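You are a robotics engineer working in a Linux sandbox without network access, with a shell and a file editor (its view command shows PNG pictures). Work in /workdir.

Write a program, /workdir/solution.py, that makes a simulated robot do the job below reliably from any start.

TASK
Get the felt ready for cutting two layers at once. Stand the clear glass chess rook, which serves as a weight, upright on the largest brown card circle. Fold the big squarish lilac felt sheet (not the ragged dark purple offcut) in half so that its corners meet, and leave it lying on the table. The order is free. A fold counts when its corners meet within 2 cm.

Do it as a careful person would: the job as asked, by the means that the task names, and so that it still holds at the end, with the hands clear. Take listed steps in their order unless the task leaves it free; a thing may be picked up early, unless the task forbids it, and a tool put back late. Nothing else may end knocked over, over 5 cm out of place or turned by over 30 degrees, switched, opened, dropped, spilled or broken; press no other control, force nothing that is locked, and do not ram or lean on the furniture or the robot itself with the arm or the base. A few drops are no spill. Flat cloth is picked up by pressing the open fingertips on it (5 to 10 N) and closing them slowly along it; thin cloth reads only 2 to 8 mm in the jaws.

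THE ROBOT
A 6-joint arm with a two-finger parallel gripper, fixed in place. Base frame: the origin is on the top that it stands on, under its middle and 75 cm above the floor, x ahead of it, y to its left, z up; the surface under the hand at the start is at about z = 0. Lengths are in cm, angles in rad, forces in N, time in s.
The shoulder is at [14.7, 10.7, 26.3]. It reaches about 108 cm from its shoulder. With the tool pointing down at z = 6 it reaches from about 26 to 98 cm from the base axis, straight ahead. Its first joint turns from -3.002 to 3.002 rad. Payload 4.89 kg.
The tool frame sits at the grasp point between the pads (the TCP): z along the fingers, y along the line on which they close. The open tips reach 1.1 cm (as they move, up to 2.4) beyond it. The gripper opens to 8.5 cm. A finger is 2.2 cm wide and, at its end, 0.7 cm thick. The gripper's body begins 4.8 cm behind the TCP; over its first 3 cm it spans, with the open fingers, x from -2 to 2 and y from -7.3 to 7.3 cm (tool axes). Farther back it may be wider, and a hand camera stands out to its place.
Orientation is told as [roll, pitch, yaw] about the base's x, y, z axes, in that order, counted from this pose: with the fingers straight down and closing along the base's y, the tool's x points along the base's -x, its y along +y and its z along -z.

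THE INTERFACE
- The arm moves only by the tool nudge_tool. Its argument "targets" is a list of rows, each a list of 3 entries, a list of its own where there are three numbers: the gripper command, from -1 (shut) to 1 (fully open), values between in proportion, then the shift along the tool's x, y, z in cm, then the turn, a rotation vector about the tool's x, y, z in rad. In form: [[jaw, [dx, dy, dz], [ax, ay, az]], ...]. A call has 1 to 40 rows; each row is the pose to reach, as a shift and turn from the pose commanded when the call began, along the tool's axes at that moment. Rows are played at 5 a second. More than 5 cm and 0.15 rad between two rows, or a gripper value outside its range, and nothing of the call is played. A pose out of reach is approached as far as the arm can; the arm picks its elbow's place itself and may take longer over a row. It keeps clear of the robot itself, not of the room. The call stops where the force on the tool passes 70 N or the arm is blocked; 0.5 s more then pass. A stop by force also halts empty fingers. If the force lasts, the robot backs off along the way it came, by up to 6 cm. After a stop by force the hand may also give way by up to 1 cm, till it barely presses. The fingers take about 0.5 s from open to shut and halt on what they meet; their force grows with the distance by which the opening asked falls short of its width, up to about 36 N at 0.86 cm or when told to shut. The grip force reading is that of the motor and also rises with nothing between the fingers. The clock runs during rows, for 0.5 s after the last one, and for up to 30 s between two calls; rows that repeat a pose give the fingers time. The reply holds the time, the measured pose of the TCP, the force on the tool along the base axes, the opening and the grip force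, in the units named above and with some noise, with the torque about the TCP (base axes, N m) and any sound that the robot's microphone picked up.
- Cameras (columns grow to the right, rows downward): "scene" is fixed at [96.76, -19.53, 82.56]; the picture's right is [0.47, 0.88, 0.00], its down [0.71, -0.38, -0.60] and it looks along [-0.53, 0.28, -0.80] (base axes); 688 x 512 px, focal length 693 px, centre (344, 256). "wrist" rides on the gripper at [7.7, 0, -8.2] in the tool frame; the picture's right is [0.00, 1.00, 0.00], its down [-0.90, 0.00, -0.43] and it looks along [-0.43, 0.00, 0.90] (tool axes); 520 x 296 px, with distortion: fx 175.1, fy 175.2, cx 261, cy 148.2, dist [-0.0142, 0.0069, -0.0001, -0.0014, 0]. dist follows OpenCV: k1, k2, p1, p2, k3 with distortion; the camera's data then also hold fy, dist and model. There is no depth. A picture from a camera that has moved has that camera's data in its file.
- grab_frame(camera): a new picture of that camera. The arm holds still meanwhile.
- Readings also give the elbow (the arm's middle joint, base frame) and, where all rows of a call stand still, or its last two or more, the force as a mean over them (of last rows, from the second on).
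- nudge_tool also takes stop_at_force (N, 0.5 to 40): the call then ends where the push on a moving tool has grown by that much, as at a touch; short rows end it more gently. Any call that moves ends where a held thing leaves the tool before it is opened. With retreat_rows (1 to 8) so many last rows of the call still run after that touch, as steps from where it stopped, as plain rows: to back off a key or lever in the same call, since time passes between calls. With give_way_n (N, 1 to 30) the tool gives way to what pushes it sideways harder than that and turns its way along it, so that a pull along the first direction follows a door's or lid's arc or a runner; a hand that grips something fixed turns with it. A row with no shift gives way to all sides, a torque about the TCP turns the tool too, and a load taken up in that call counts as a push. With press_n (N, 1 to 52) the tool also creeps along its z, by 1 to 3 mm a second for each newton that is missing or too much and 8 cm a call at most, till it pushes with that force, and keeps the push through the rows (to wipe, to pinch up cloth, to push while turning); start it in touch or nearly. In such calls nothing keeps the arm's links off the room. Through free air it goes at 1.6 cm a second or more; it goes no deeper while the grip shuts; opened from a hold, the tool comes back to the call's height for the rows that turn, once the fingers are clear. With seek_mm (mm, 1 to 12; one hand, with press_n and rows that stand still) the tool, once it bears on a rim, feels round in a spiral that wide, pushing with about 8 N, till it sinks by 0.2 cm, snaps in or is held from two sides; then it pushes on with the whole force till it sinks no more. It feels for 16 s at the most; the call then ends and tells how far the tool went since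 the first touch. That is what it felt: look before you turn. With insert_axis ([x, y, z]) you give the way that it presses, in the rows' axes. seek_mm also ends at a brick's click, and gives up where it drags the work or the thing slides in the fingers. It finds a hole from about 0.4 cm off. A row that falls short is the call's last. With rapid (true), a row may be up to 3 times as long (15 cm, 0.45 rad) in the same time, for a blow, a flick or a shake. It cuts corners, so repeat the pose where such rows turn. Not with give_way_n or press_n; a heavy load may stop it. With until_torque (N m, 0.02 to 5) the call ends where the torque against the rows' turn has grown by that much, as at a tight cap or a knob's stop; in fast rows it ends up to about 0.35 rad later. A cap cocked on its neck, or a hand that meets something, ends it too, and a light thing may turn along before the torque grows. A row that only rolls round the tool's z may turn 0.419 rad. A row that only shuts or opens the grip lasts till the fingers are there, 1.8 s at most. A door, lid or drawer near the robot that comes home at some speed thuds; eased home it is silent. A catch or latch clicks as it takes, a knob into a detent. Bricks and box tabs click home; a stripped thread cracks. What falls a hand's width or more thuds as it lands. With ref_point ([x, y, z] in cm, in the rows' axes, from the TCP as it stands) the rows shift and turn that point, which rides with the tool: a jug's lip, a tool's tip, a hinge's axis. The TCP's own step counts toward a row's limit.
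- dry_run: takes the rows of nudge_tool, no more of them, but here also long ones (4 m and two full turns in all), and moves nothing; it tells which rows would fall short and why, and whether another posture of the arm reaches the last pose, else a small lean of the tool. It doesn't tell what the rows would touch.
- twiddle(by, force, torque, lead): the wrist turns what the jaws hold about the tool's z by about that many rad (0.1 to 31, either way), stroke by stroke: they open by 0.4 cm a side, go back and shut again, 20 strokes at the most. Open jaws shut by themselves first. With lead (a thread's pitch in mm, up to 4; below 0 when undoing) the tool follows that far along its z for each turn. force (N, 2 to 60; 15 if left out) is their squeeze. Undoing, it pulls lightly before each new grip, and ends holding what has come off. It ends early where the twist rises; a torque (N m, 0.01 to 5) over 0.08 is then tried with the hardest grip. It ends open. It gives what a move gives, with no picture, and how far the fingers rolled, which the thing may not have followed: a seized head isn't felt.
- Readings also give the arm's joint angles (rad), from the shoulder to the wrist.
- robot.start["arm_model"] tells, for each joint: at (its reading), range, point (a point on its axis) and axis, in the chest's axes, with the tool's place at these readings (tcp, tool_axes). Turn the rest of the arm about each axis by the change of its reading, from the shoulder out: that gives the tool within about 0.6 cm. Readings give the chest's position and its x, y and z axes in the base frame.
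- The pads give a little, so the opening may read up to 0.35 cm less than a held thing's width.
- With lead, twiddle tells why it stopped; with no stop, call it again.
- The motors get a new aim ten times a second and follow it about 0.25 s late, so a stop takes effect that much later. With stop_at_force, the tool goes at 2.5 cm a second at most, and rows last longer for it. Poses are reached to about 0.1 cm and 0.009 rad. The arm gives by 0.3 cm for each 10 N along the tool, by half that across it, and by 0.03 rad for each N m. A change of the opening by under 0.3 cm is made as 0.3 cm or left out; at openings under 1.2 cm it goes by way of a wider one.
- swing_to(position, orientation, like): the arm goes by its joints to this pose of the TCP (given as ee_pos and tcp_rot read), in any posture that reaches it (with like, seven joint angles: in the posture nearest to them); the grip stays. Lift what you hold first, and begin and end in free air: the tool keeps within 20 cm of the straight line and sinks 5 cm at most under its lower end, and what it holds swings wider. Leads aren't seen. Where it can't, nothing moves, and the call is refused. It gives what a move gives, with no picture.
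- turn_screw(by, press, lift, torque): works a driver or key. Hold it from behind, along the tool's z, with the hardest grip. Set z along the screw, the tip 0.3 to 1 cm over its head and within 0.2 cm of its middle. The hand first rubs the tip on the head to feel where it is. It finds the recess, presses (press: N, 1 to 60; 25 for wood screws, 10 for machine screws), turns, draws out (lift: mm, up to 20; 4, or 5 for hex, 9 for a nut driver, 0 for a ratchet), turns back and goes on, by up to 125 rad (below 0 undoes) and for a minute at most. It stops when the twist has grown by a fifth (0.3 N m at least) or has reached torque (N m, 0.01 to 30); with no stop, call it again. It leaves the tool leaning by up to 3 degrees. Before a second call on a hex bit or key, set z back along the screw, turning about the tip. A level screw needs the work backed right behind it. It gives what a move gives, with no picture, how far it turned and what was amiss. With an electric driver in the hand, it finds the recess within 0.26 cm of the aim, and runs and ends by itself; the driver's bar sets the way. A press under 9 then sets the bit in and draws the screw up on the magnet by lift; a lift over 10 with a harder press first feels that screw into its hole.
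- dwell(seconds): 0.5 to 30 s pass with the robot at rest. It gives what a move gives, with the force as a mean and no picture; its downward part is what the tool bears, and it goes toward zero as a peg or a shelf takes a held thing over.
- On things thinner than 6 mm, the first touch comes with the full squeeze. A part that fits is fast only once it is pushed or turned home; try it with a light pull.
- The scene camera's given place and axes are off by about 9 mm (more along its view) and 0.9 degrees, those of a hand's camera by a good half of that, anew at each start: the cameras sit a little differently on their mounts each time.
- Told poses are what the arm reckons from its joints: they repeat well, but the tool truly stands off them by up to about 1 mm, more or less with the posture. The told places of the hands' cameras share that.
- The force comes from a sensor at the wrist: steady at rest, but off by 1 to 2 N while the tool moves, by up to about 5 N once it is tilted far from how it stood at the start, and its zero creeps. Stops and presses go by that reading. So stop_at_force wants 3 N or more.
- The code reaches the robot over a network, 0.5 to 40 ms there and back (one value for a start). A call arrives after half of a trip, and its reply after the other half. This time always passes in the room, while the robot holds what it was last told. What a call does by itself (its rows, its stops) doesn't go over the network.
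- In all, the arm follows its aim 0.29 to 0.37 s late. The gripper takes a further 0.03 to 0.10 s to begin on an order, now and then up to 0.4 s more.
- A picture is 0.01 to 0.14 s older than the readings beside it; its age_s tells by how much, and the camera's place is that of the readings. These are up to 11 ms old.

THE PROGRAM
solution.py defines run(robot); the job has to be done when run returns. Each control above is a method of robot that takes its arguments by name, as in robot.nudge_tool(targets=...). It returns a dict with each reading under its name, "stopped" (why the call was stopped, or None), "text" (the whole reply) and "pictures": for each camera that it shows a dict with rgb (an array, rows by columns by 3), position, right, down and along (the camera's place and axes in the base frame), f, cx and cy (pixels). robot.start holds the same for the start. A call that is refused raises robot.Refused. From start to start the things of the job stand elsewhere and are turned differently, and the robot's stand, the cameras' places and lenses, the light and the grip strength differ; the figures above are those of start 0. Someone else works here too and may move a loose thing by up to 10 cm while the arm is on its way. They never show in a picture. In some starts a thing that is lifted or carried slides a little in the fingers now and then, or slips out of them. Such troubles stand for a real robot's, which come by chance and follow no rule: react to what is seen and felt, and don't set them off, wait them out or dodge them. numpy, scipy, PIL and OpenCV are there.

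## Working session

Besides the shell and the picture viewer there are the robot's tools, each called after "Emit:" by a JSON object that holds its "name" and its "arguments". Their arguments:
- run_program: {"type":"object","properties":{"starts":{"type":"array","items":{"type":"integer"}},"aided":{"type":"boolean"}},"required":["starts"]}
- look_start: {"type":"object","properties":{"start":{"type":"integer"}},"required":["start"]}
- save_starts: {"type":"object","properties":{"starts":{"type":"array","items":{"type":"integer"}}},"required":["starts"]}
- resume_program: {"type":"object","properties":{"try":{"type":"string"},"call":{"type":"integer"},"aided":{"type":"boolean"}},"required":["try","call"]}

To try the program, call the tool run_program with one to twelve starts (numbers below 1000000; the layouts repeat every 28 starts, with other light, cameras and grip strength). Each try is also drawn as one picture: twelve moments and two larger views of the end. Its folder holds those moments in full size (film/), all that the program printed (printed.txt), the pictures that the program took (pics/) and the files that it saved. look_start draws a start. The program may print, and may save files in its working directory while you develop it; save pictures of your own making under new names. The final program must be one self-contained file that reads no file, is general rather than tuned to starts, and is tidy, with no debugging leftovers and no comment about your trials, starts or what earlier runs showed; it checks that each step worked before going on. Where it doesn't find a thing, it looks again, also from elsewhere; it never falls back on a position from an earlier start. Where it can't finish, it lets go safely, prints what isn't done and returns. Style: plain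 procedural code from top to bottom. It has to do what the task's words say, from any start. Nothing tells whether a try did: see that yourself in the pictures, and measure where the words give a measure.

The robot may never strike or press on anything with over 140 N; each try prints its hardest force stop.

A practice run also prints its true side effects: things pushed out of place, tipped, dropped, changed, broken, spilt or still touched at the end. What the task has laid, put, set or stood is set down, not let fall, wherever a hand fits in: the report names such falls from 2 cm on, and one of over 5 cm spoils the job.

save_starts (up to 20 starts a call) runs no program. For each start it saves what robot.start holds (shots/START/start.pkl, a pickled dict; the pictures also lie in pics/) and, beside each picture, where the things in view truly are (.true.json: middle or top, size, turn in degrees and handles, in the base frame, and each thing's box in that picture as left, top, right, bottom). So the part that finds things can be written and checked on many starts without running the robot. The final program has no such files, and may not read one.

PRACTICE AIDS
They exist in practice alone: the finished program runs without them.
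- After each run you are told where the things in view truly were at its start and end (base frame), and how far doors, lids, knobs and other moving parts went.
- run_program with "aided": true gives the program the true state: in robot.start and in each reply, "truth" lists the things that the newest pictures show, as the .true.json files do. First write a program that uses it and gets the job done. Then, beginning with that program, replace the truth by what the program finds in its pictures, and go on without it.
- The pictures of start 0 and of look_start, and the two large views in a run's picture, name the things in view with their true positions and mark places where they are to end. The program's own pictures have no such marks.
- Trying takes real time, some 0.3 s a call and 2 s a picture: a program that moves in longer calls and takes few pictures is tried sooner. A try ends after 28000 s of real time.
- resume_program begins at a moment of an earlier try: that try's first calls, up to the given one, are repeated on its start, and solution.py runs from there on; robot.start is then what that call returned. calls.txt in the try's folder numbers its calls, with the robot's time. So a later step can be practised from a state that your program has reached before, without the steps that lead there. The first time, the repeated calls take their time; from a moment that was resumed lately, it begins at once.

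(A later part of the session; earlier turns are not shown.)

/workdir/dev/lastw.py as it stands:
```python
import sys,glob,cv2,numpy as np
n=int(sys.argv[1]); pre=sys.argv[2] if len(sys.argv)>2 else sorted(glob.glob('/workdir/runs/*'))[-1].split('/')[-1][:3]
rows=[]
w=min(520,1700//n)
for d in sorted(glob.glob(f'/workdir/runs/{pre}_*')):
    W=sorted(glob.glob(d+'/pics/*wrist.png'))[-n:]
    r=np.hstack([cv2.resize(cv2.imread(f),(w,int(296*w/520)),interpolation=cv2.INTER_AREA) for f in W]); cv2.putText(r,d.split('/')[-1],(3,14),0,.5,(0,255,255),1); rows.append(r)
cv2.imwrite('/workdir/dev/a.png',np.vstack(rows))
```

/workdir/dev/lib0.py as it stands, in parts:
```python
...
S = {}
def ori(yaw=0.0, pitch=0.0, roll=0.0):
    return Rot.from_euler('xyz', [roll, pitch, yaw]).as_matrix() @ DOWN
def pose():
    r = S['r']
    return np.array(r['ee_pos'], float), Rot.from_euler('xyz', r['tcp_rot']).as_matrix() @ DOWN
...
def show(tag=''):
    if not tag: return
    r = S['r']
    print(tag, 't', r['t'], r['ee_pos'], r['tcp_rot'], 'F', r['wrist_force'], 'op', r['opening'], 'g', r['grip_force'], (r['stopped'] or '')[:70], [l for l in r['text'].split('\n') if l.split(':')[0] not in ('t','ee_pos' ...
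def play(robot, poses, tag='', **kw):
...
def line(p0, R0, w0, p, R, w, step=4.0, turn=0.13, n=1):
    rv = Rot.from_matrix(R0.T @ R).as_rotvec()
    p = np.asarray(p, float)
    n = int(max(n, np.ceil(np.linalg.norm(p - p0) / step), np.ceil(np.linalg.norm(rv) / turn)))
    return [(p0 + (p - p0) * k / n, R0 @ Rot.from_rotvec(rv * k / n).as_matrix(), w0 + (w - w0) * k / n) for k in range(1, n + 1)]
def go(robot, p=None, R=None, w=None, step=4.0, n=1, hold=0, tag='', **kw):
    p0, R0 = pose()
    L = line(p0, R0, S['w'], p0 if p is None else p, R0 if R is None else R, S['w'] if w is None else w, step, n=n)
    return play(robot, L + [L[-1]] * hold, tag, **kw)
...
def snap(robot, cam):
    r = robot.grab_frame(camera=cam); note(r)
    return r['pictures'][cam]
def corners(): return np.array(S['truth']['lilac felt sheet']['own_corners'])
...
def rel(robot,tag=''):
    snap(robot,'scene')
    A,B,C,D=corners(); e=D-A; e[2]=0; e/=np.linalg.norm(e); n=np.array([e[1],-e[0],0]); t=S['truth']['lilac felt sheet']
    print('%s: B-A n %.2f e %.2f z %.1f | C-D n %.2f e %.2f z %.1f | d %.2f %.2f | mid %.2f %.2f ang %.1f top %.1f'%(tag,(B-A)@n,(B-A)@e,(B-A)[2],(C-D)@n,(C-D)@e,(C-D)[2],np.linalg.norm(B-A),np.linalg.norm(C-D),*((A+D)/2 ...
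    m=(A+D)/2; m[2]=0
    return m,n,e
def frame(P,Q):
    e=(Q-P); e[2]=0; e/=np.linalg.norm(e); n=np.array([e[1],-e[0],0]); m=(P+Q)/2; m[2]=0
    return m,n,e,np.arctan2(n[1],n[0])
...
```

View /workdir/dev/a.png

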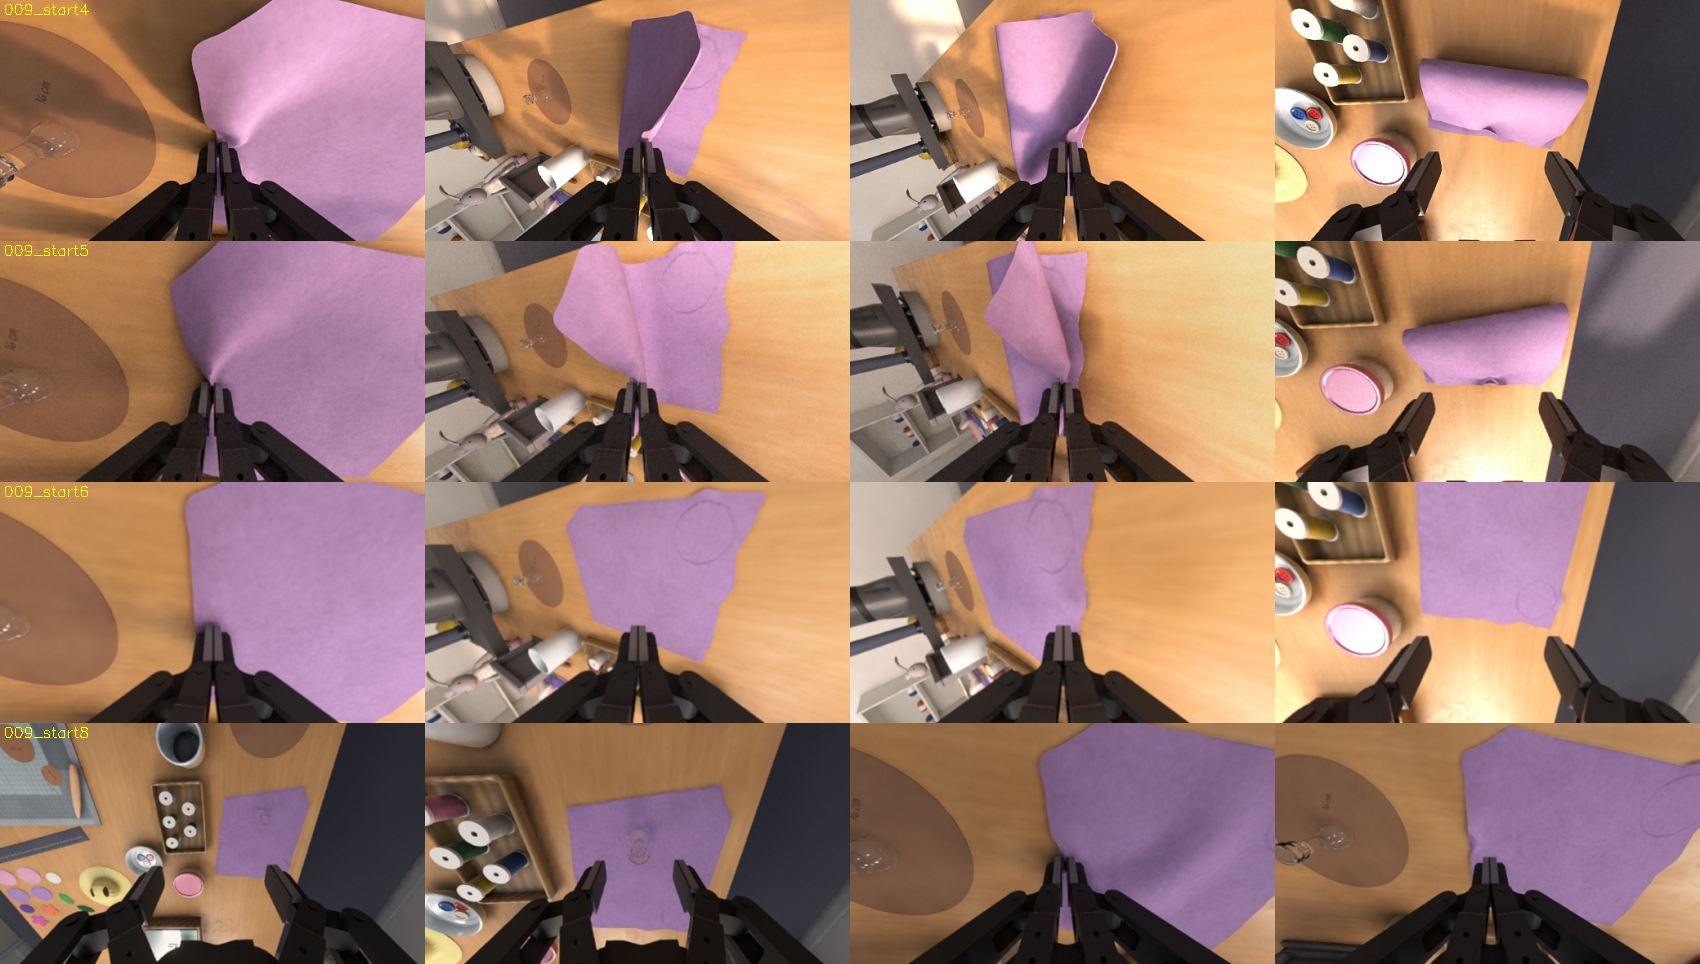

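```bash
cd /workdir && sed -n '/^def run/,$p' dev/e7.py > dev/runrook.py && cat > dev/e8.py <<'E'
def fold(robot,depth=1.5,W=4.0,pre=0.5,tilt=0.7,H=9,zend=3.0,over=0.0,F=7):
    rel(robot,'flat')
    A,B,C,D = corners()
    m0,n0,e0,y0=frame(B,C); m1,n1,e1,y1=frame(A,D)
    def T(tip,pitch,yw):
        R=ori(yw,pitch)
        return np.array(tip)-R[:,2]*2.4,R
    g=m0-n0*(depth+1.1*np.cos(pre)*(pre>0.1))+[0,0,1.1*np.sin(pre)]
    p,R=T(g,pre,y0)
    go(robot,p+[0,0,7],R,W)
    go(robot,p+[0,0,0.6],R)
    go(robot,p+[0,0,-1],R,step=0.2,stop_at_force=3)
    ax=list(R.T@[0,0,-1])
    go(robot,n=4,press_n=F,insert_axis=ax)
    go(robot,w=0,n=10,hold=5,press_n=F,insert_axis=ax,tag='close')
    snap(robot,'wrist');rel(robot,'pinched')
    end=m1-n1*over
    def path(a):
        s=(1-np.cos(a))/2
        p,R=T(g+(end-g)*s+[0,0,H*np.sin(a)+zend*s],pre-(pre+tilt)*min(1,a/2.0),y0+(y1-y0)*s); return p,R,0
    r=play(robot,[path(a) for a in np.linspace(0.1,2.0,18)],'arc')
    snap(robot,'wrist');rel(robot,'mid')
    if r['stopped']: return
    A,B,C,D = corners(); m1,n1,e1,y1=frame(A,D); end=m1-n1*over
    play(robot,[path(a) for a in np.linspace(2.1,np.pi,12)],'arc')
    snap(robot,'wrist');rel(robot,'down')
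    go(robot,w=W,n=5)
    p,R=pose()
    go(robot,p+[0,0,4],R,step=1)
    go(robot,[m1[0]+4,m1[1],11],ori(0,0.1),8.5)
    snap(robot,'wrist');return rel(robot,'END')
E
cat dev/lib0.py dev/e8.py dev/runrook.py > solution.py; cat >> solution.py <<'E'
VAR={60:dict(pre=0.0,depth=1.3),59:dict(),36:dict(W=3,depth=1.0),47:dict(W=6,depth=1.0)}
E
```

```text
(no output)
```

Emit:
{"name": "run_program", "arguments": {"starts": [6,8,4,5], "aided": true}}

```text
start 6: the program crashed; ended at 35 s after 23 calls; force stops 0; side effects: felt lilac is still touched; picture: runs/010_start6/film.png
truly, at the start (base frame, cm): glass chess rook middle [65.7, 5.7, 2.6], turned -50.0 degrees; large card circle middle [35.0, 5.0, 0.0], its own corners [[29.3, -0.7, 0.0], [40.7, -0.7, 0.0], [40.7, 10.7, 0.0], [29.3, 10.7, 0.0]], 100% lying open; lilac felt sheet middle [62.0, 6.0, 0.1], its own corners [[50.9, -3.5, 0.1], [72.5, -5.8, 0.2], [75.2, 15.1, 0.1], [48.7, 14.5, 0.1]], 100% lying open; craft table top [36.0, -25.8, 0.0], turned 0.0 degrees; thread spool middle [57.7, -11.3, 2.4], turned 0.0 degrees; thread spool middle [52.7, -11.3, 2.4], turned 0.0 degrees; thread spool middle [60.5, -15.7, 2.4], turned 0.0 degrees; thread spool middle [55.5, -15.7, 2.4], turned 0.0 degrees; button tin lid middle [73.5, -13.0, 3.6], turned 0.0 degrees; wooden spool tray middle [56.0, -13.5, 1.1], turned 2.0 degrees; thread spool middle [50.5, -15.7, 2.4], turned 0.0 degrees; button tin middle [73.5, -13.0, 1.9], turned 0.0 degrees; pencil pot middle [41.5, -11.0, 4.5], turned 0.0 degrees; button middle [66.3, -23.3, 0.9], turned 30.0 degrees; button dish middle [67.0, -24.5, 1.2], turned 0.0 degrees; button middle [68.4, -24.5, 0.9], turned 0.0 degrees
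truly, at the end (base frame, cm): glass chess rook middle [34.9, 5.0, 2.5], turned -51.0 degrees; large card circle middle [35.0, 5.0, 0.0], its own corners [[29.3, -0.7, 0.0], [40.7, -0.7, 0.0], [40.7, 10.7, 0.0], [29.3, 10.7, 0.0]], 100% lying open; lilac felt sheet middle [52.5, 5.6, 3.6], its own corners [[46.1, -5.1, 0.1], [62.9, 1.7, 5.6], [61.5, 10.8, 5.8], [41.5, 12.5, 0.1]], 70% lying open; craft table top [36.0, -25.8, 0.0], turned 0.0 degrees; thread spool middle [52.7, -11.3, 2.4], turned 0.0 degrees; thread spool middle [57.7, -11.3, 2.4], turned 0.0 degrees; wooden spool tray middle [56.0, -13.5, 1.1], turned 2.0 degrees; pencil pot middle [41.5, -11.0, 4.5], turned 0.0 degrees; thread spool middle [55.5, -15.7, 2.4], turned 0.0 degrees; thread spool middle [50.5, -15.7, 2.4], turned 0.0 degrees; thread spool middle [60.5, -15.7, 2.4], turned 0.0 degrees; button tin lid middle [73.5, -13.0, 3.6], turned 0.0 degrees; button tin middle [73.5, -13.0, 1.9], turned 0.0 degrees; button dish middle [67.0, -24.5, 1.2], turned 0.0 degrees; button middle [68.4, -24.5, 0.9], turned 0.0 degrees; button middle [66.3, -25.7, 0.9], turned 60.0 degrees
{'pre': 0.0, 'depth': 1.3}
flat: B-A n 21.16 e -4.90 z 0.1 | C-D n 26.38 e -2.62 z 0.0 | d 21.72 26.51 | mid 49.80 5.50 ang 7.0 top 0.4
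close t 30.4 [72.66, 4.77, 2.51] [-0.002, -0.007, -0.131] F [-0.5, 0.0, 6.9] op 0.32 g 12.2  ['mean force: [-0.48, 0.0, 6.95]']
pinched: B-A n 21.52 e -2.77 z 0.1 | C-D n 25.75 e -5.15 z 0.0 | d 21.70 26.26 | mid 51.20 5.30 ang 7.6 top 3.1
arc t 34.7 [54.88, 5.29, 11.94] [-0.002, -0.696, 0.045] F [-1.3, -0.1, -2.1] op 0.28 g 12.2  []
mid: B-A n 17.97 e 2.33 z 5.5 | C-D n 18.95 e -6.61 z 5.7 | d 18.94 20.86 | mid 43.80 3.70 ang 14.6 top 11.5
Traceback (most recent call last):
  File "solution.py", line 105, in run
    fold(robot,**kw)
    ~~~~^^^^^^^^^^^^
  File "solution.py", line 83, in fold
    play(robot,[path(a) for a in np.linspace(2.1,np.pi,12)],'arc')
    ~~~~^^^^^^^^^^^^^^^^^^^^^^^^^^^^^^^^^^^^^^^^^^^^^^^^^^^^^^^^^^
  File "solution.py", line 19, in play
    S['r'] = robot.nudge_tool(targets=rows, **kw)
             ~~~~~~~~~~~~~~~~^^^^^^^^^^^^^^^^^^^^
Refused: row 1 steps farther than a row can; nothing moved

start 8: the program ran to its end; ended at 44 s after 30 calls; force stops 0; side effects: none; picture: runs/010_start8/film.png
truly, at the start (base frame, cm): glass chess rook middle [59.9, 0.1, 2.6], turned -17.0 degrees; large card circle middle [40.0, 0.0, 0.0], its own corners [[34.3, -5.7, 0.0], [45.7, -5.7, 0.0], [45.7, 5.7, 0.0], [34.3, 5.7, 0.0]], 100% lying open; lilac felt sheet middle [67.0, 1.0, 0.1], its own corners [[56.0, -8.5, 0.1], [77.6, -10.7, 0.2], [80.2, 10.2, 0.1], [53.7, 9.4, 0.1]], 100% lying open; thread spool middle [57.7, -16.3, 2.4], turned 0.0 degrees; thread spool middle [62.7, -16.3, 2.4], turned 0.0 degrees; thread spool middle [60.5, -20.7, 2.4], turned 0.0 degrees; thread spool middle [55.5, -20.7, 2.4], turned 0.0 degrees; pencil pot middle [46.5, -16.0, 4.5], turned 0.0 degrees; thread spool middle [65.5,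 -20.7, 2.4], turned 0.0 degrees; wooden spool tray middle [61.0, -18.5, 1.1], turned 2.0 degrees; button tin lid middle [78.5, -18.0, 3.6], turned 0.0 degrees; button tin middle [78.5, -18.0, 1.9], turned 0.0 degrees; button middle [71.3, -28.3, 0.9], turned 30.0 degrees; button dish middle [72.0, -29.5, 1.2], turned 0.0 degrees; button middle [71.3, -30.7, 0.9], turned 60.0 degrees; button middle [73.4, -29.5, 0.9], turned 0.0 degrees
truly, at the end (base frame, cm): glass chess rook middle [40.1, 0.0, 2.5], turned -19.0 degrees; large card circle middle [40.0, 0.0, 0.0], its own corners [[34.3, -5.7, 0.0], [45.7, -5.7, 0.0], [45.7, 5.7, 0.0], [34.3, 5.7, 0.0]], 100% lying open; lilac felt sheet middle [57.4, 0.9, 1.4], its own corners [[56.0, -9.2, 0.1], [50.7, -10.1, 0.1], [48.9, 10.1, 0.1], [52.6, 8.6, 0.1]], 58% lying open; thread spool middle [57.7, -16.3, 2.4], turned 0.0 degrees; thread spool middle [62.7, -16.3, 2.4], turned 0.0 degrees; pencil pot middle [46.5, -16.0, 4.5], turned 0.0 degrees; wooden spool tray middle [61.0, -18.5, 1.1], turned 2.0 degrees; thread spool middle [60.5, -20.7, 2.4], turned 0.0 degrees; thread spool middle [55.5, -20.7, 2.4], turned 0.0 degrees; thread spool middle [65.5, -20.7, 2.4], turned 0.0 degrees; button tin lid middle [78.5, -18.0, 3.6], turned 0.0 degrees; button tin middle [78.5, -18.0, 1.9], turned 0.0 degrees; button middle [71.3, -28.3, 0.9], turned 30.0 degrees; button dish middle [72.0, -29.5, 1.2], turned 0.0 degrees; button middle [73.4, -29.5, 0.9], turned 0.0 degrees; button middle [71.3, -30.7, 0.9], turned 60.0 degrees
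truly, parts that move: presser foot lever turns from 0 (shut) to 60 (open) degrees: 0 at the start, 0 to 0 on the way, 0 at the end
{}
flat: B-A n 21.14 e -4.93 z 0.1 | C-D n 26.39 e -2.58 z 0.0 | d 21.71 26.51 | mid 54.85 0.45 ang 7.3 top 0.3
close t 29.9 [77.68, -0.14, 2.78] [0.002, 0.493, -0.123] F [1.5, -1.3, 7.2] op 0.49 g 7.7  ['mean force: [1.39, -1.74, 7.43]']
pinched: B-A n 21.49 e -3.00 z 0.1 | C-D n 25.76 e -4.93 z 0.0 | d 21.70 26.23 | mid 56.10 0.10 ang 8.2 top 3.0
arc t 34.4 [59.58, 0.28, 12.2] [0.0, -0.695, 0.054] F [-2.2, 2.7, -1.0] op 0.32 g 3.2  []
mid: B-A n 12.39 e 0.82 z 11.7 | C-D n 15.53 e -6.52 z 9.0 | d 17.06 19.10 | mid 54.25 -0.30 ang 11.1 top 12.6
arc t 37.5 [52.73, -0.6, 4.84] [-0.003, -0.7, 0.196] F [-2.0, 2.9, -0.6] op 0.32 g 2.6  []
down: B-A n 4.77 e 2.04 z 6.6 | C-D n 6.14 e -2.50 z 4.3 | d 8.39 7.90 | mid 54.30 -0.30 ang 10.8 top 6.7
END: B-A n -5.37 e 0.11 z 0.0 | C-D n -3.35 e 2.17 z 0.0 | d 5.38 3.99 | mid 54.30 -0.30 ang 10.8 top 4.0

start 4: the program ran to its end; ended at 42 s after 30 calls; force stops 0; side effects: none; picture: runs/010_start4/film.png
truly, at the start (base frame, cm): glass chess rook middle [79.2, 6.7, 2.6], turned 165.0 degrees; large card circle middle [40.0, 0.0, 0.0], its own corners [[34.3, -5.7, 0.0], [45.7, -5.7, 0.0], [45.7, 5.7, 0.0], [34.3, 5.7, 0.0]], 100% lying open; lilac felt sheet middle [67.0, 1.0, 0.1], its own corners [[56.0, -8.6, 0.1], [77.6, -10.7, 0.2], [80.2, 10.2, 0.1], [53.7, 9.4, 0.1]], 100% lying open; craft table top [41.0, -30.8, 0.0], turned 0.0 degrees; framed magnet board middle [32.0, -24.5, 6.4], turned 0.0 degrees; bead-head pin middle [22.0, -31.3, 5.9], turned 0.0 degrees; bead-head pin middle [23.5, -28.3, 4.8], turned 0.0 degrees; bead-head pin middle [21.9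, -30.0, 5.4], turned 0.0 degrees; dome magnet middle [28.8, -26.1, 4.1], turned 0.0 degrees; bead-head pin middle [21.7, -32.7, 5.2], turned 0.0 degrees; bead-head pin middle [20.6, -29.9, 5.0], turned 0.0 degrees; bead-head pin middle [20.8, -31.4, 5.0], turned 0.0 degrees; bead-head pin middle [19.9, -31.2, 5.3], turned 0.0 degrees; bead-head pin middle [21.5, -27.4, 3.9], turned 0.0 degrees; bead-head pin middle [20.4, -30.5, 4.6], turned 0.0 degrees; crystal magnet middle [26.1, -26.2, 2.8], turned 0.0 degrees
truly, at the end (base frame, cm): glass chess rook middle [39.9, 0.0, 2.5], turned 150.0 degrees; large card circle middle [40.0, 0.0, 0.0], its own corners [[34.3, -5.7, 0.0], [45.7, -5.7, 0.0], [45.7, 5.7, 0.0], [34.3, 5.7, 0.0]], 100% lying open; lilac felt sheet middle [61.0, 1.3, 1.5], its own corners [[56.5, -9.0, 0.1], [56.7, -9.3, 0.2], [55.7, 11.1, 0.2], [53.0, 8.8, 0.1]], 50% lying open; thread spool middle [57.7, -16.3, 2.4], turned 0.0 degrees; thread spool middle [62.7, -16.3, 2.4], turned 0.0 degrees; pencil pot middle [46.5, -16.0, 4.5], turned 0.0 degrees; wooden spool tray middle [61.0, -18.5, 1.1], turned 2.0 degrees; thread spool middle [60.5, -20.7, 2.4], turned 0.0 degrees; thread spool middle [55.5, -20.7, 2.4], turned 0.0 degrees; thread spool middle [65.5, -20.7, 2.4], turned 0.0 degrees; button tin lid middle [78.5, -18.0, 3.6], turned 0.0 degrees; button tin middle [78.5, -18.0, 1.9], turned 0.0 degrees; button middle [71.3, -28.3, 0.9], turned 30.0 degrees; button dish middle [72.0, -29.5, 1.2], turned 0.0 degrees; button middle [73.4, -29.5, 0.9], turned 0.0 degrees; button middle [71.3, -30.7, 0.9], turned 60.0 degrees
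truly, parts that move: presser foot lever turns from 0 (shut) to 60 (open) degrees: 0 at the start, 0 to 0 on the way, 0 at the end; presser foot slides from 0 (shut) to 9 (open) mm: 0 at the start, 0 to 0 on the way, 0 at the end; needle bar slides from 0 (shut) to 28 (open) mm: 0 at the start, 0 to 0 on the way, 0 at the end
{'W': 3, 'depth': 1.0}
flat: B-A n 21.16 e -4.82 z 0.1 | C-D n 26.39 e -2.57 z 0.0 | d 21.70 26.51 | mid 54.85 0.40 ang 7.3 top 0.3
close t 29.1 [78.24, -0.15, 2.72] [-0.007, 0.497, -0.126] F [-0.3, -0.9, 6.2] op 0.27 g 27.1  ['mean force: [-0.79, -0.34, 6.96]']
pinched: B-A n 21.47 e -3.21 z 0.1 | C-D n 25.98 e -4.27 z 0.0 | d 21.71 26.32 | mid 56.10 0.45 ang 6.9 top 2.7
arc t 33.5 [59.65, 0.22, 11.99] [0.011, -0.698, 0.042] F [0.4, -1.0, 2.9] op 0.27 g 26.8  []
mid: B-A n 13.04 e 1.44 z 10.2 | C-D n 11.59 e -2.24 z 12.9 | d 16.62 17.48 | mid 54.70 -0.20 ang 11.4 top 13.0
arc t 36.6 [53.19, -0.52, 4.85] [-0.005, -0.7, 0.199] F [-0.1, -1.2, 2.3] op 0.24 g 26.7  []
down: B-A n 2.94 e 1.46 z 7.7 | C-D n 2.91 e -0.78 z 6.6 | d 8.37 7.25 | mid 54.75 -0.20 ang 11.1 top 7.8
END: B-A n 0.14 e -0.33 z 0.1 | C-D n 3.09 e 1.74 z 0.1 | d 0.37 3.55 | mid 54.75 -0.10 ang 11.1 top 4.4

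start 5: the program crashed; ended at 38 s after 23 calls; force stops 0; side effects: felt lilac is still touched; picture: runs/010_start5/film.png
truly, at the start (base frame, cm): glass chess rook middle [74.2, 0.2, 2.6], turned -146.0 degrees; large card circle middle [40.0, 5.0, 0.0], its own corners [[34.3, -0.7, 0.0], [45.7, -0.7, 0.0], [45.7, 10.7, 0.0], [34.3, 10.7, 0.0]], 100% lying open; lilac felt sheet middle [67.2, 6.1, 0.1], its own corners [[56.0, -3.2, 0.1], [77.6, -5.8, 0.2], [80.5, 15.1, 0.1], [54.0, 14.8, 0.1]], 100% lying open; pencil pot middle [46.5, -11.0, 4.5], turned 0.0 degrees; thread spool middle [57.7, -11.3, 2.4], turned 0.0 degrees; thread spool middle [62.7, -11.3, 2.4], turned 0.0 degrees; thread spool middle [55.5, -15.7, 2.4], turned 0.0 degrees; thread spool middle [60.5, -15.7, 2.4], turned 0.0 degrees; wooden spool tray middle [61.0, -13.5, 1.1], turned 2.0 degrees; framed magnet board middle [32.0, -19.5, 6.4], turned 0.0 degrees; thread spool middle [65.5, -15.7, 2.4], turned 0.0 degrees; button tin lid middle [78.5, -13.0, 3.6], turned 0.0 degrees
truly, at the end (base frame, cm): glass chess rook middle [40.0, 5.1, 2.5], turned -147.0 degrees; large card circle middle [40.0, 5.0, 0.0], its own corners [[34.3, -0.7, 0.0], [45.7, -0.7, 0.0], [45.7, 10.7, 0.0], [34.3, 10.7, 0.0]], 100% lying open; lilac felt sheet middle [57.6, 6.7, 3.7], its own corners [[51.7, -3.6, 0.1], [68.6, 2.3, 8.1], [68.6, 8.7, 6.6], [45.8, 13.4, 0.1]], 67% lying open; thread spool middle [57.7, -11.3, 2.4], turned 0.0 degrees; thread spool middle [62.7, -11.3, 2.4], turned 0.0 degrees; wooden spool tray middle [61.0, -13.5, 1.1], turned 2.0 degrees; pencil pot middle [46.5, -11.0, 4.5], turned 0.0 degrees; thread spool middle [60.5, -15.7, 2.4],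 turned 0.0 degrees; thread spool middle [55.5, -15.7, 2.4], turned 0.0 degrees; thread spool middle [65.5, -15.7, 2.4], turned 0.0 degrees; button tin lid middle [78.5, -13.0, 3.6], turned 0.0 degrees; button tin middle [78.5, -13.0, 1.9], turned 0.0 degrees; button middle [71.3, -23.3, 0.9], turned 30.0 degrees; button dish middle [72.0, -24.5, 1.2], turned 0.0 degrees; button middle [73.4, -24.5, 0.9], turned 0.0 degrees; button middle [71.3, -25.7, 0.9], turned 60.0 degrees
{'W': 6, 'depth': 1.0}
flat: B-A n 21.18 e -4.97 z 0.1 | C-D n 26.37 e -2.63 z 0.0 | d 21.76 26.50 | mid 55.00 5.80 ang 6.3 top 0.3
close t 33.1 [78.38, 4.75, 2.78] [0.0, 0.494, -0.138] F [0.1, 1.5, 5.9] op 0.59 g 2.9  ['mean force: [0.07, 1.4, 7.37]']
pinched: B-A n 21.60 e -2.09 z 0.1 | C-D n 25.54 e -5.64 z 0.0 | d 21.70 26.15 | mid 56.40 5.75 ang 6.3 top 3.7
arc t 37.5 [59.86, 5.53, 12.08] [-0.003, -0.693, 0.039] F [0.8, -3.9, 1.1] op 0.29 g 22.0  []
mid: B-A n 17.15 e -0.13 z 8.3 | C-D n 19.42 e -12.30 z 6.5 | d 19.05 23.89 | mid 49.35 4.70 ang 20.6 top 12.5
Traceback (most recent call last):
  File "solution.py", line 105, in run
    fold(robot,**kw)
    ~~~~^^^^^^^^^^^^
  File "solution.py", line 83, in fold
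    play(robot,[path(a) for a in np.linspace(2.1,np.pi,12)],'arc')
    ~~~~^^^^^^^^^^^^^^^^^^^^^^^^^^^^^^^^^^^^^^^^^^^^^^^^^^^^^^^^^^
  File "solution.py", line 19, in play
    S['r'] = robot.nudge_tool(targets=rows, **kw)
             ~~~~~~~~~~~~~~~~^^^^^^^^^^^^^^^^^^^^
Refused: row 1 steps farther than a row can; nothing moved
```

```bash
cd /workdir; python3 dev/lastw.py 4
```

```text
(no output)
```

View /workdir/dev/a.png

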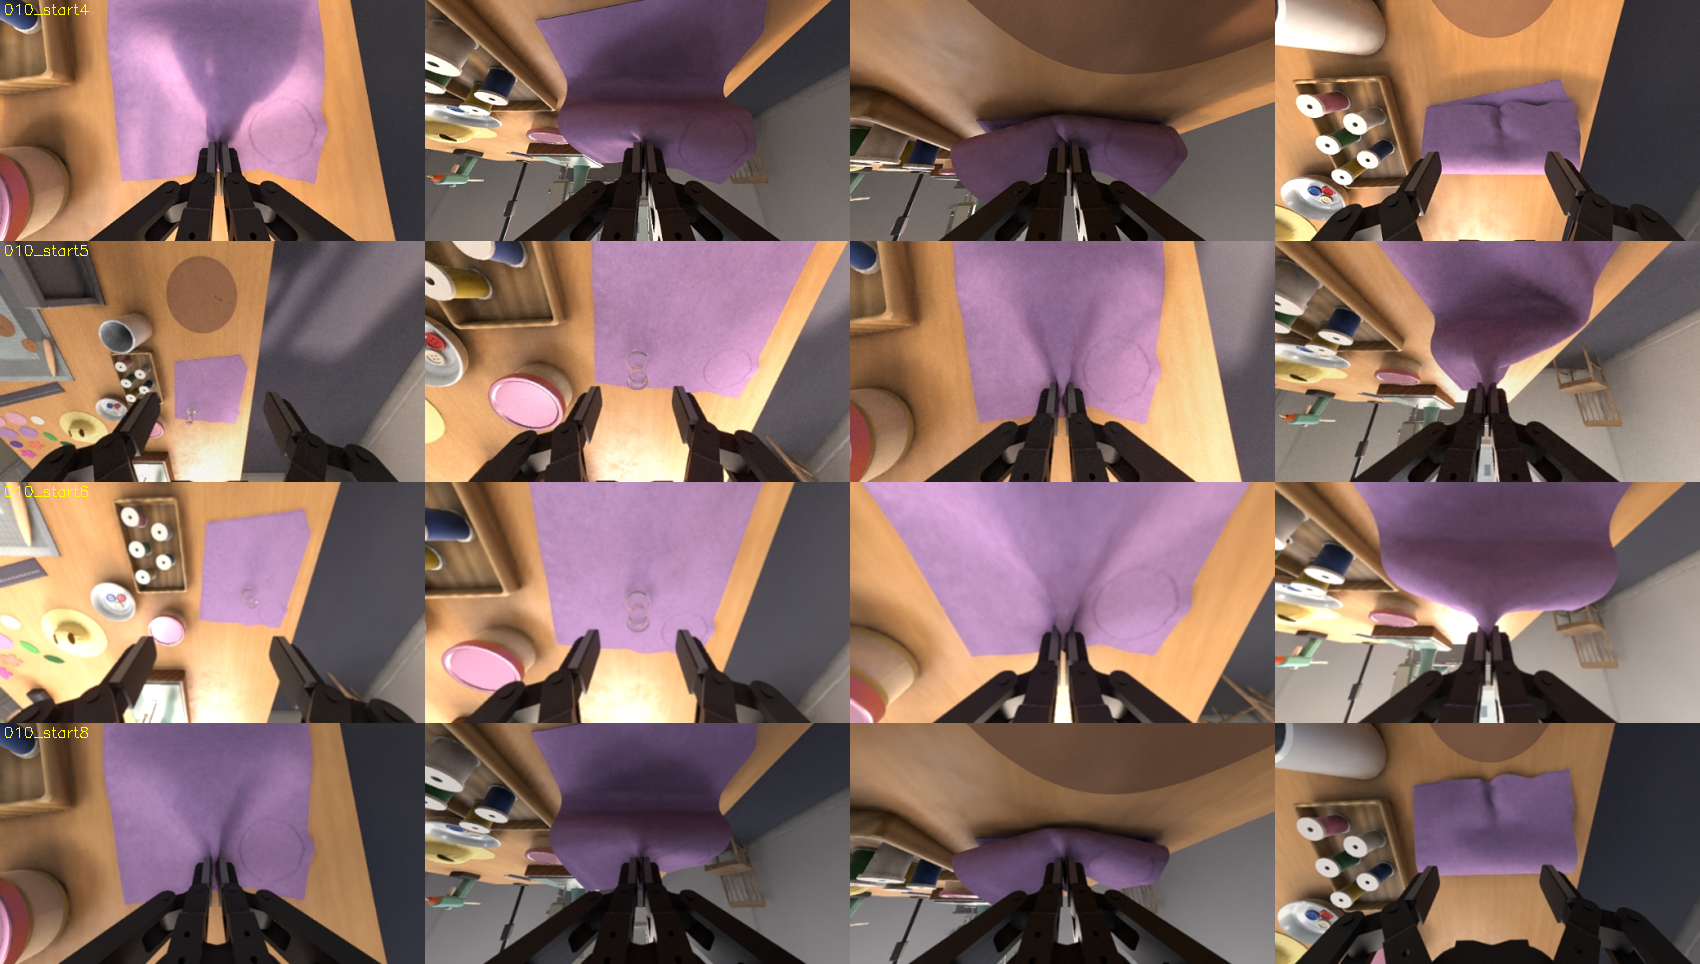

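```bash
cd /workdir && cat > dev/e9.py <<'E'
DATA=[]
def views(robot,tag,poses):
    pics=[]
    for p,R in poses:
        go(robot,p,R,8.5); pics.append(snap(robot,'wrist'))
    pics.append(snap(robot,'scene'))
    DATA.append((tag,pics,dict(S['truth']))); pickle.dump(DATA,open('data.pkl','wb'))
def fold(robot,depth=1.0,W=3.0,pre=0.7,tilt=0.45,H=10,zend=3.0,over=0.0,F=7,at=6,h=1.0):
    A,B,C,D = corners(); m=(A+B+C+D)/4
    views(robot,'flat',[(m+[0,1,15],ori(1.57,0.1)),(m+[8,0,20],ori(0,0.3)),(m+[0,-1,15],ori(-1.57,0.1))])
    m0,n0,e0,y0=frame(B,C); m1,n1,e1,y1=frame(A,D)
    u=(m0-m1)/np.linalg.norm(m0-m1); yaw=np.arctan2(u[1],u[0]); ya=y1
    def T(tip,pitch,yw):
        R=ori(yw,pitch)
        return np.array(tip)-R[:,2]*2.4,R
    g=m0-u*(depth+1.1*np.cos(pre))+[0,0,1.1*np.sin(pre)]
    p,R=T(g,pre,yaw)
    go(robot,p+[0,0,7],R,W)
    go(robot,p+[0,0,0.6],R)
    go(robot,p+[0,0,-1],R,step=0.2,stop_at_force=3)
    ax=list(R.T@[0,0,-1])
    go(robot,n=4,press_n=F,insert_axis=ax)
    go(robot,w=0,n=10,hold=5,press_n=F,insert_axis=ax,tag='close')
    end=m1-u*over
    def path(a):
        s=(1-np.cos(a))/2
        p,R=T(g+(end-g)*s+[0,0,H*np.sin(a)+zend*s],pre-(pre+tilt)*min(1,a/1.6),yaw+2*(y1-ya)*max(0,a-2)/1.14*0.5); return p,R,0
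    r=play(robot,[path(a) for a in np.linspace(0.1,2.0,18)])
    snap(robot,'wrist');rel(robot,'mid')
    if r['stopped']: show('lost'); return
    A,B,C,D = corners(); m1,n1,e1,y1=frame(A,D); e_old=end; e_new=m1-u*over
    L=[]
    for a in np.linspace(2.1,np.pi,12):
        end=e_old+(e_new-e_old)*(a-2)/1.14; L.append(path(a))
    play(robot,L,'arc')
    snap(robot,'wrist');rel(robot,'down')
    go(robot,w=W,n=5)
    p,R=pose()
    go(robot,p+[0,0,4],R,step=1)
    for k in range(5):
        m,n,e=rel(robot,'END')
        A,B,C,D = corners(); yaw=np.arctan2(n[1],n[0])-0.14; u=np.array([np.cos(yaw),np.sin(yaw),0]); v=np.array([-u[1],u[0],0])
        if k in (0,1,3): views(robot,'fold',[(m+u*6+v*16+[0,0,8.5],ori(yaw)),(m+u*6+[0,0,8.5],ori(yaw)),(m+u*8-v*14+[0,0,10],ori(yaw))])
        if k==4: break
        da,db=np.meshgrid(np.arange(-6,6,.05),np.arange(-4,4,.05))
        c=m+u*12
        def moved(P):
            r=P-c; t=-db/12
            return np.stack([(r@u)-t*(r@v)+da,(r@v)+t*(r@u)],-1)
        cost=np.maximum(*[np.linalg.norm(moved(P)-[(Q-c)@u,(Q-c)@v],axis=-1) for P,Q in((B,A),(C,D))])
        i=cost.argmin(); da=da.flat[i]; db=db.flat[i]; print('   want da %.2f db %.2f best %.2f'%(da,db,cost.min()))
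        db=db+np.clip(db,-.35,.35); da=np.clip(da+np.clip(da,-.2,.2),-3,3)
        p=(B+C)/2+u*at; p[2]=0; q=p+u*da+v*db*(12-at)/12; rot=-db/12; tip=1.55; W=7.5
        go(robot,p+[0,0,7],ori(yaw),W)
        L=line(*pose(),W,p+[0,0,h+tip],ori(yaw),W,step=1)
        L+=[L[-1]]+line(L[-1][0],L[-1][1],W,q+[0,0,h+tip],ori(yaw+rot),W,step=0.3,turn=0.03)
        L+=[L[-1]]+line(L[-1][0],L[-1][1],W,q+[0,0,7],ori(yaw+rot),W,step=1)
        play(robot,L)
E
cat dev/lib0.py dev/e9.py dev/runrook.py > solution.py; cat >> solution.py <<'E'
VAR={60:dict(),59:dict(W=2.5,at=5),36:dict(W=2.5,H=12,at=7,h=1.5),47:dict(W=3.5,depth=0.5,H=12,at=4,h=0.8)}
E
```

```text
(no output)
```

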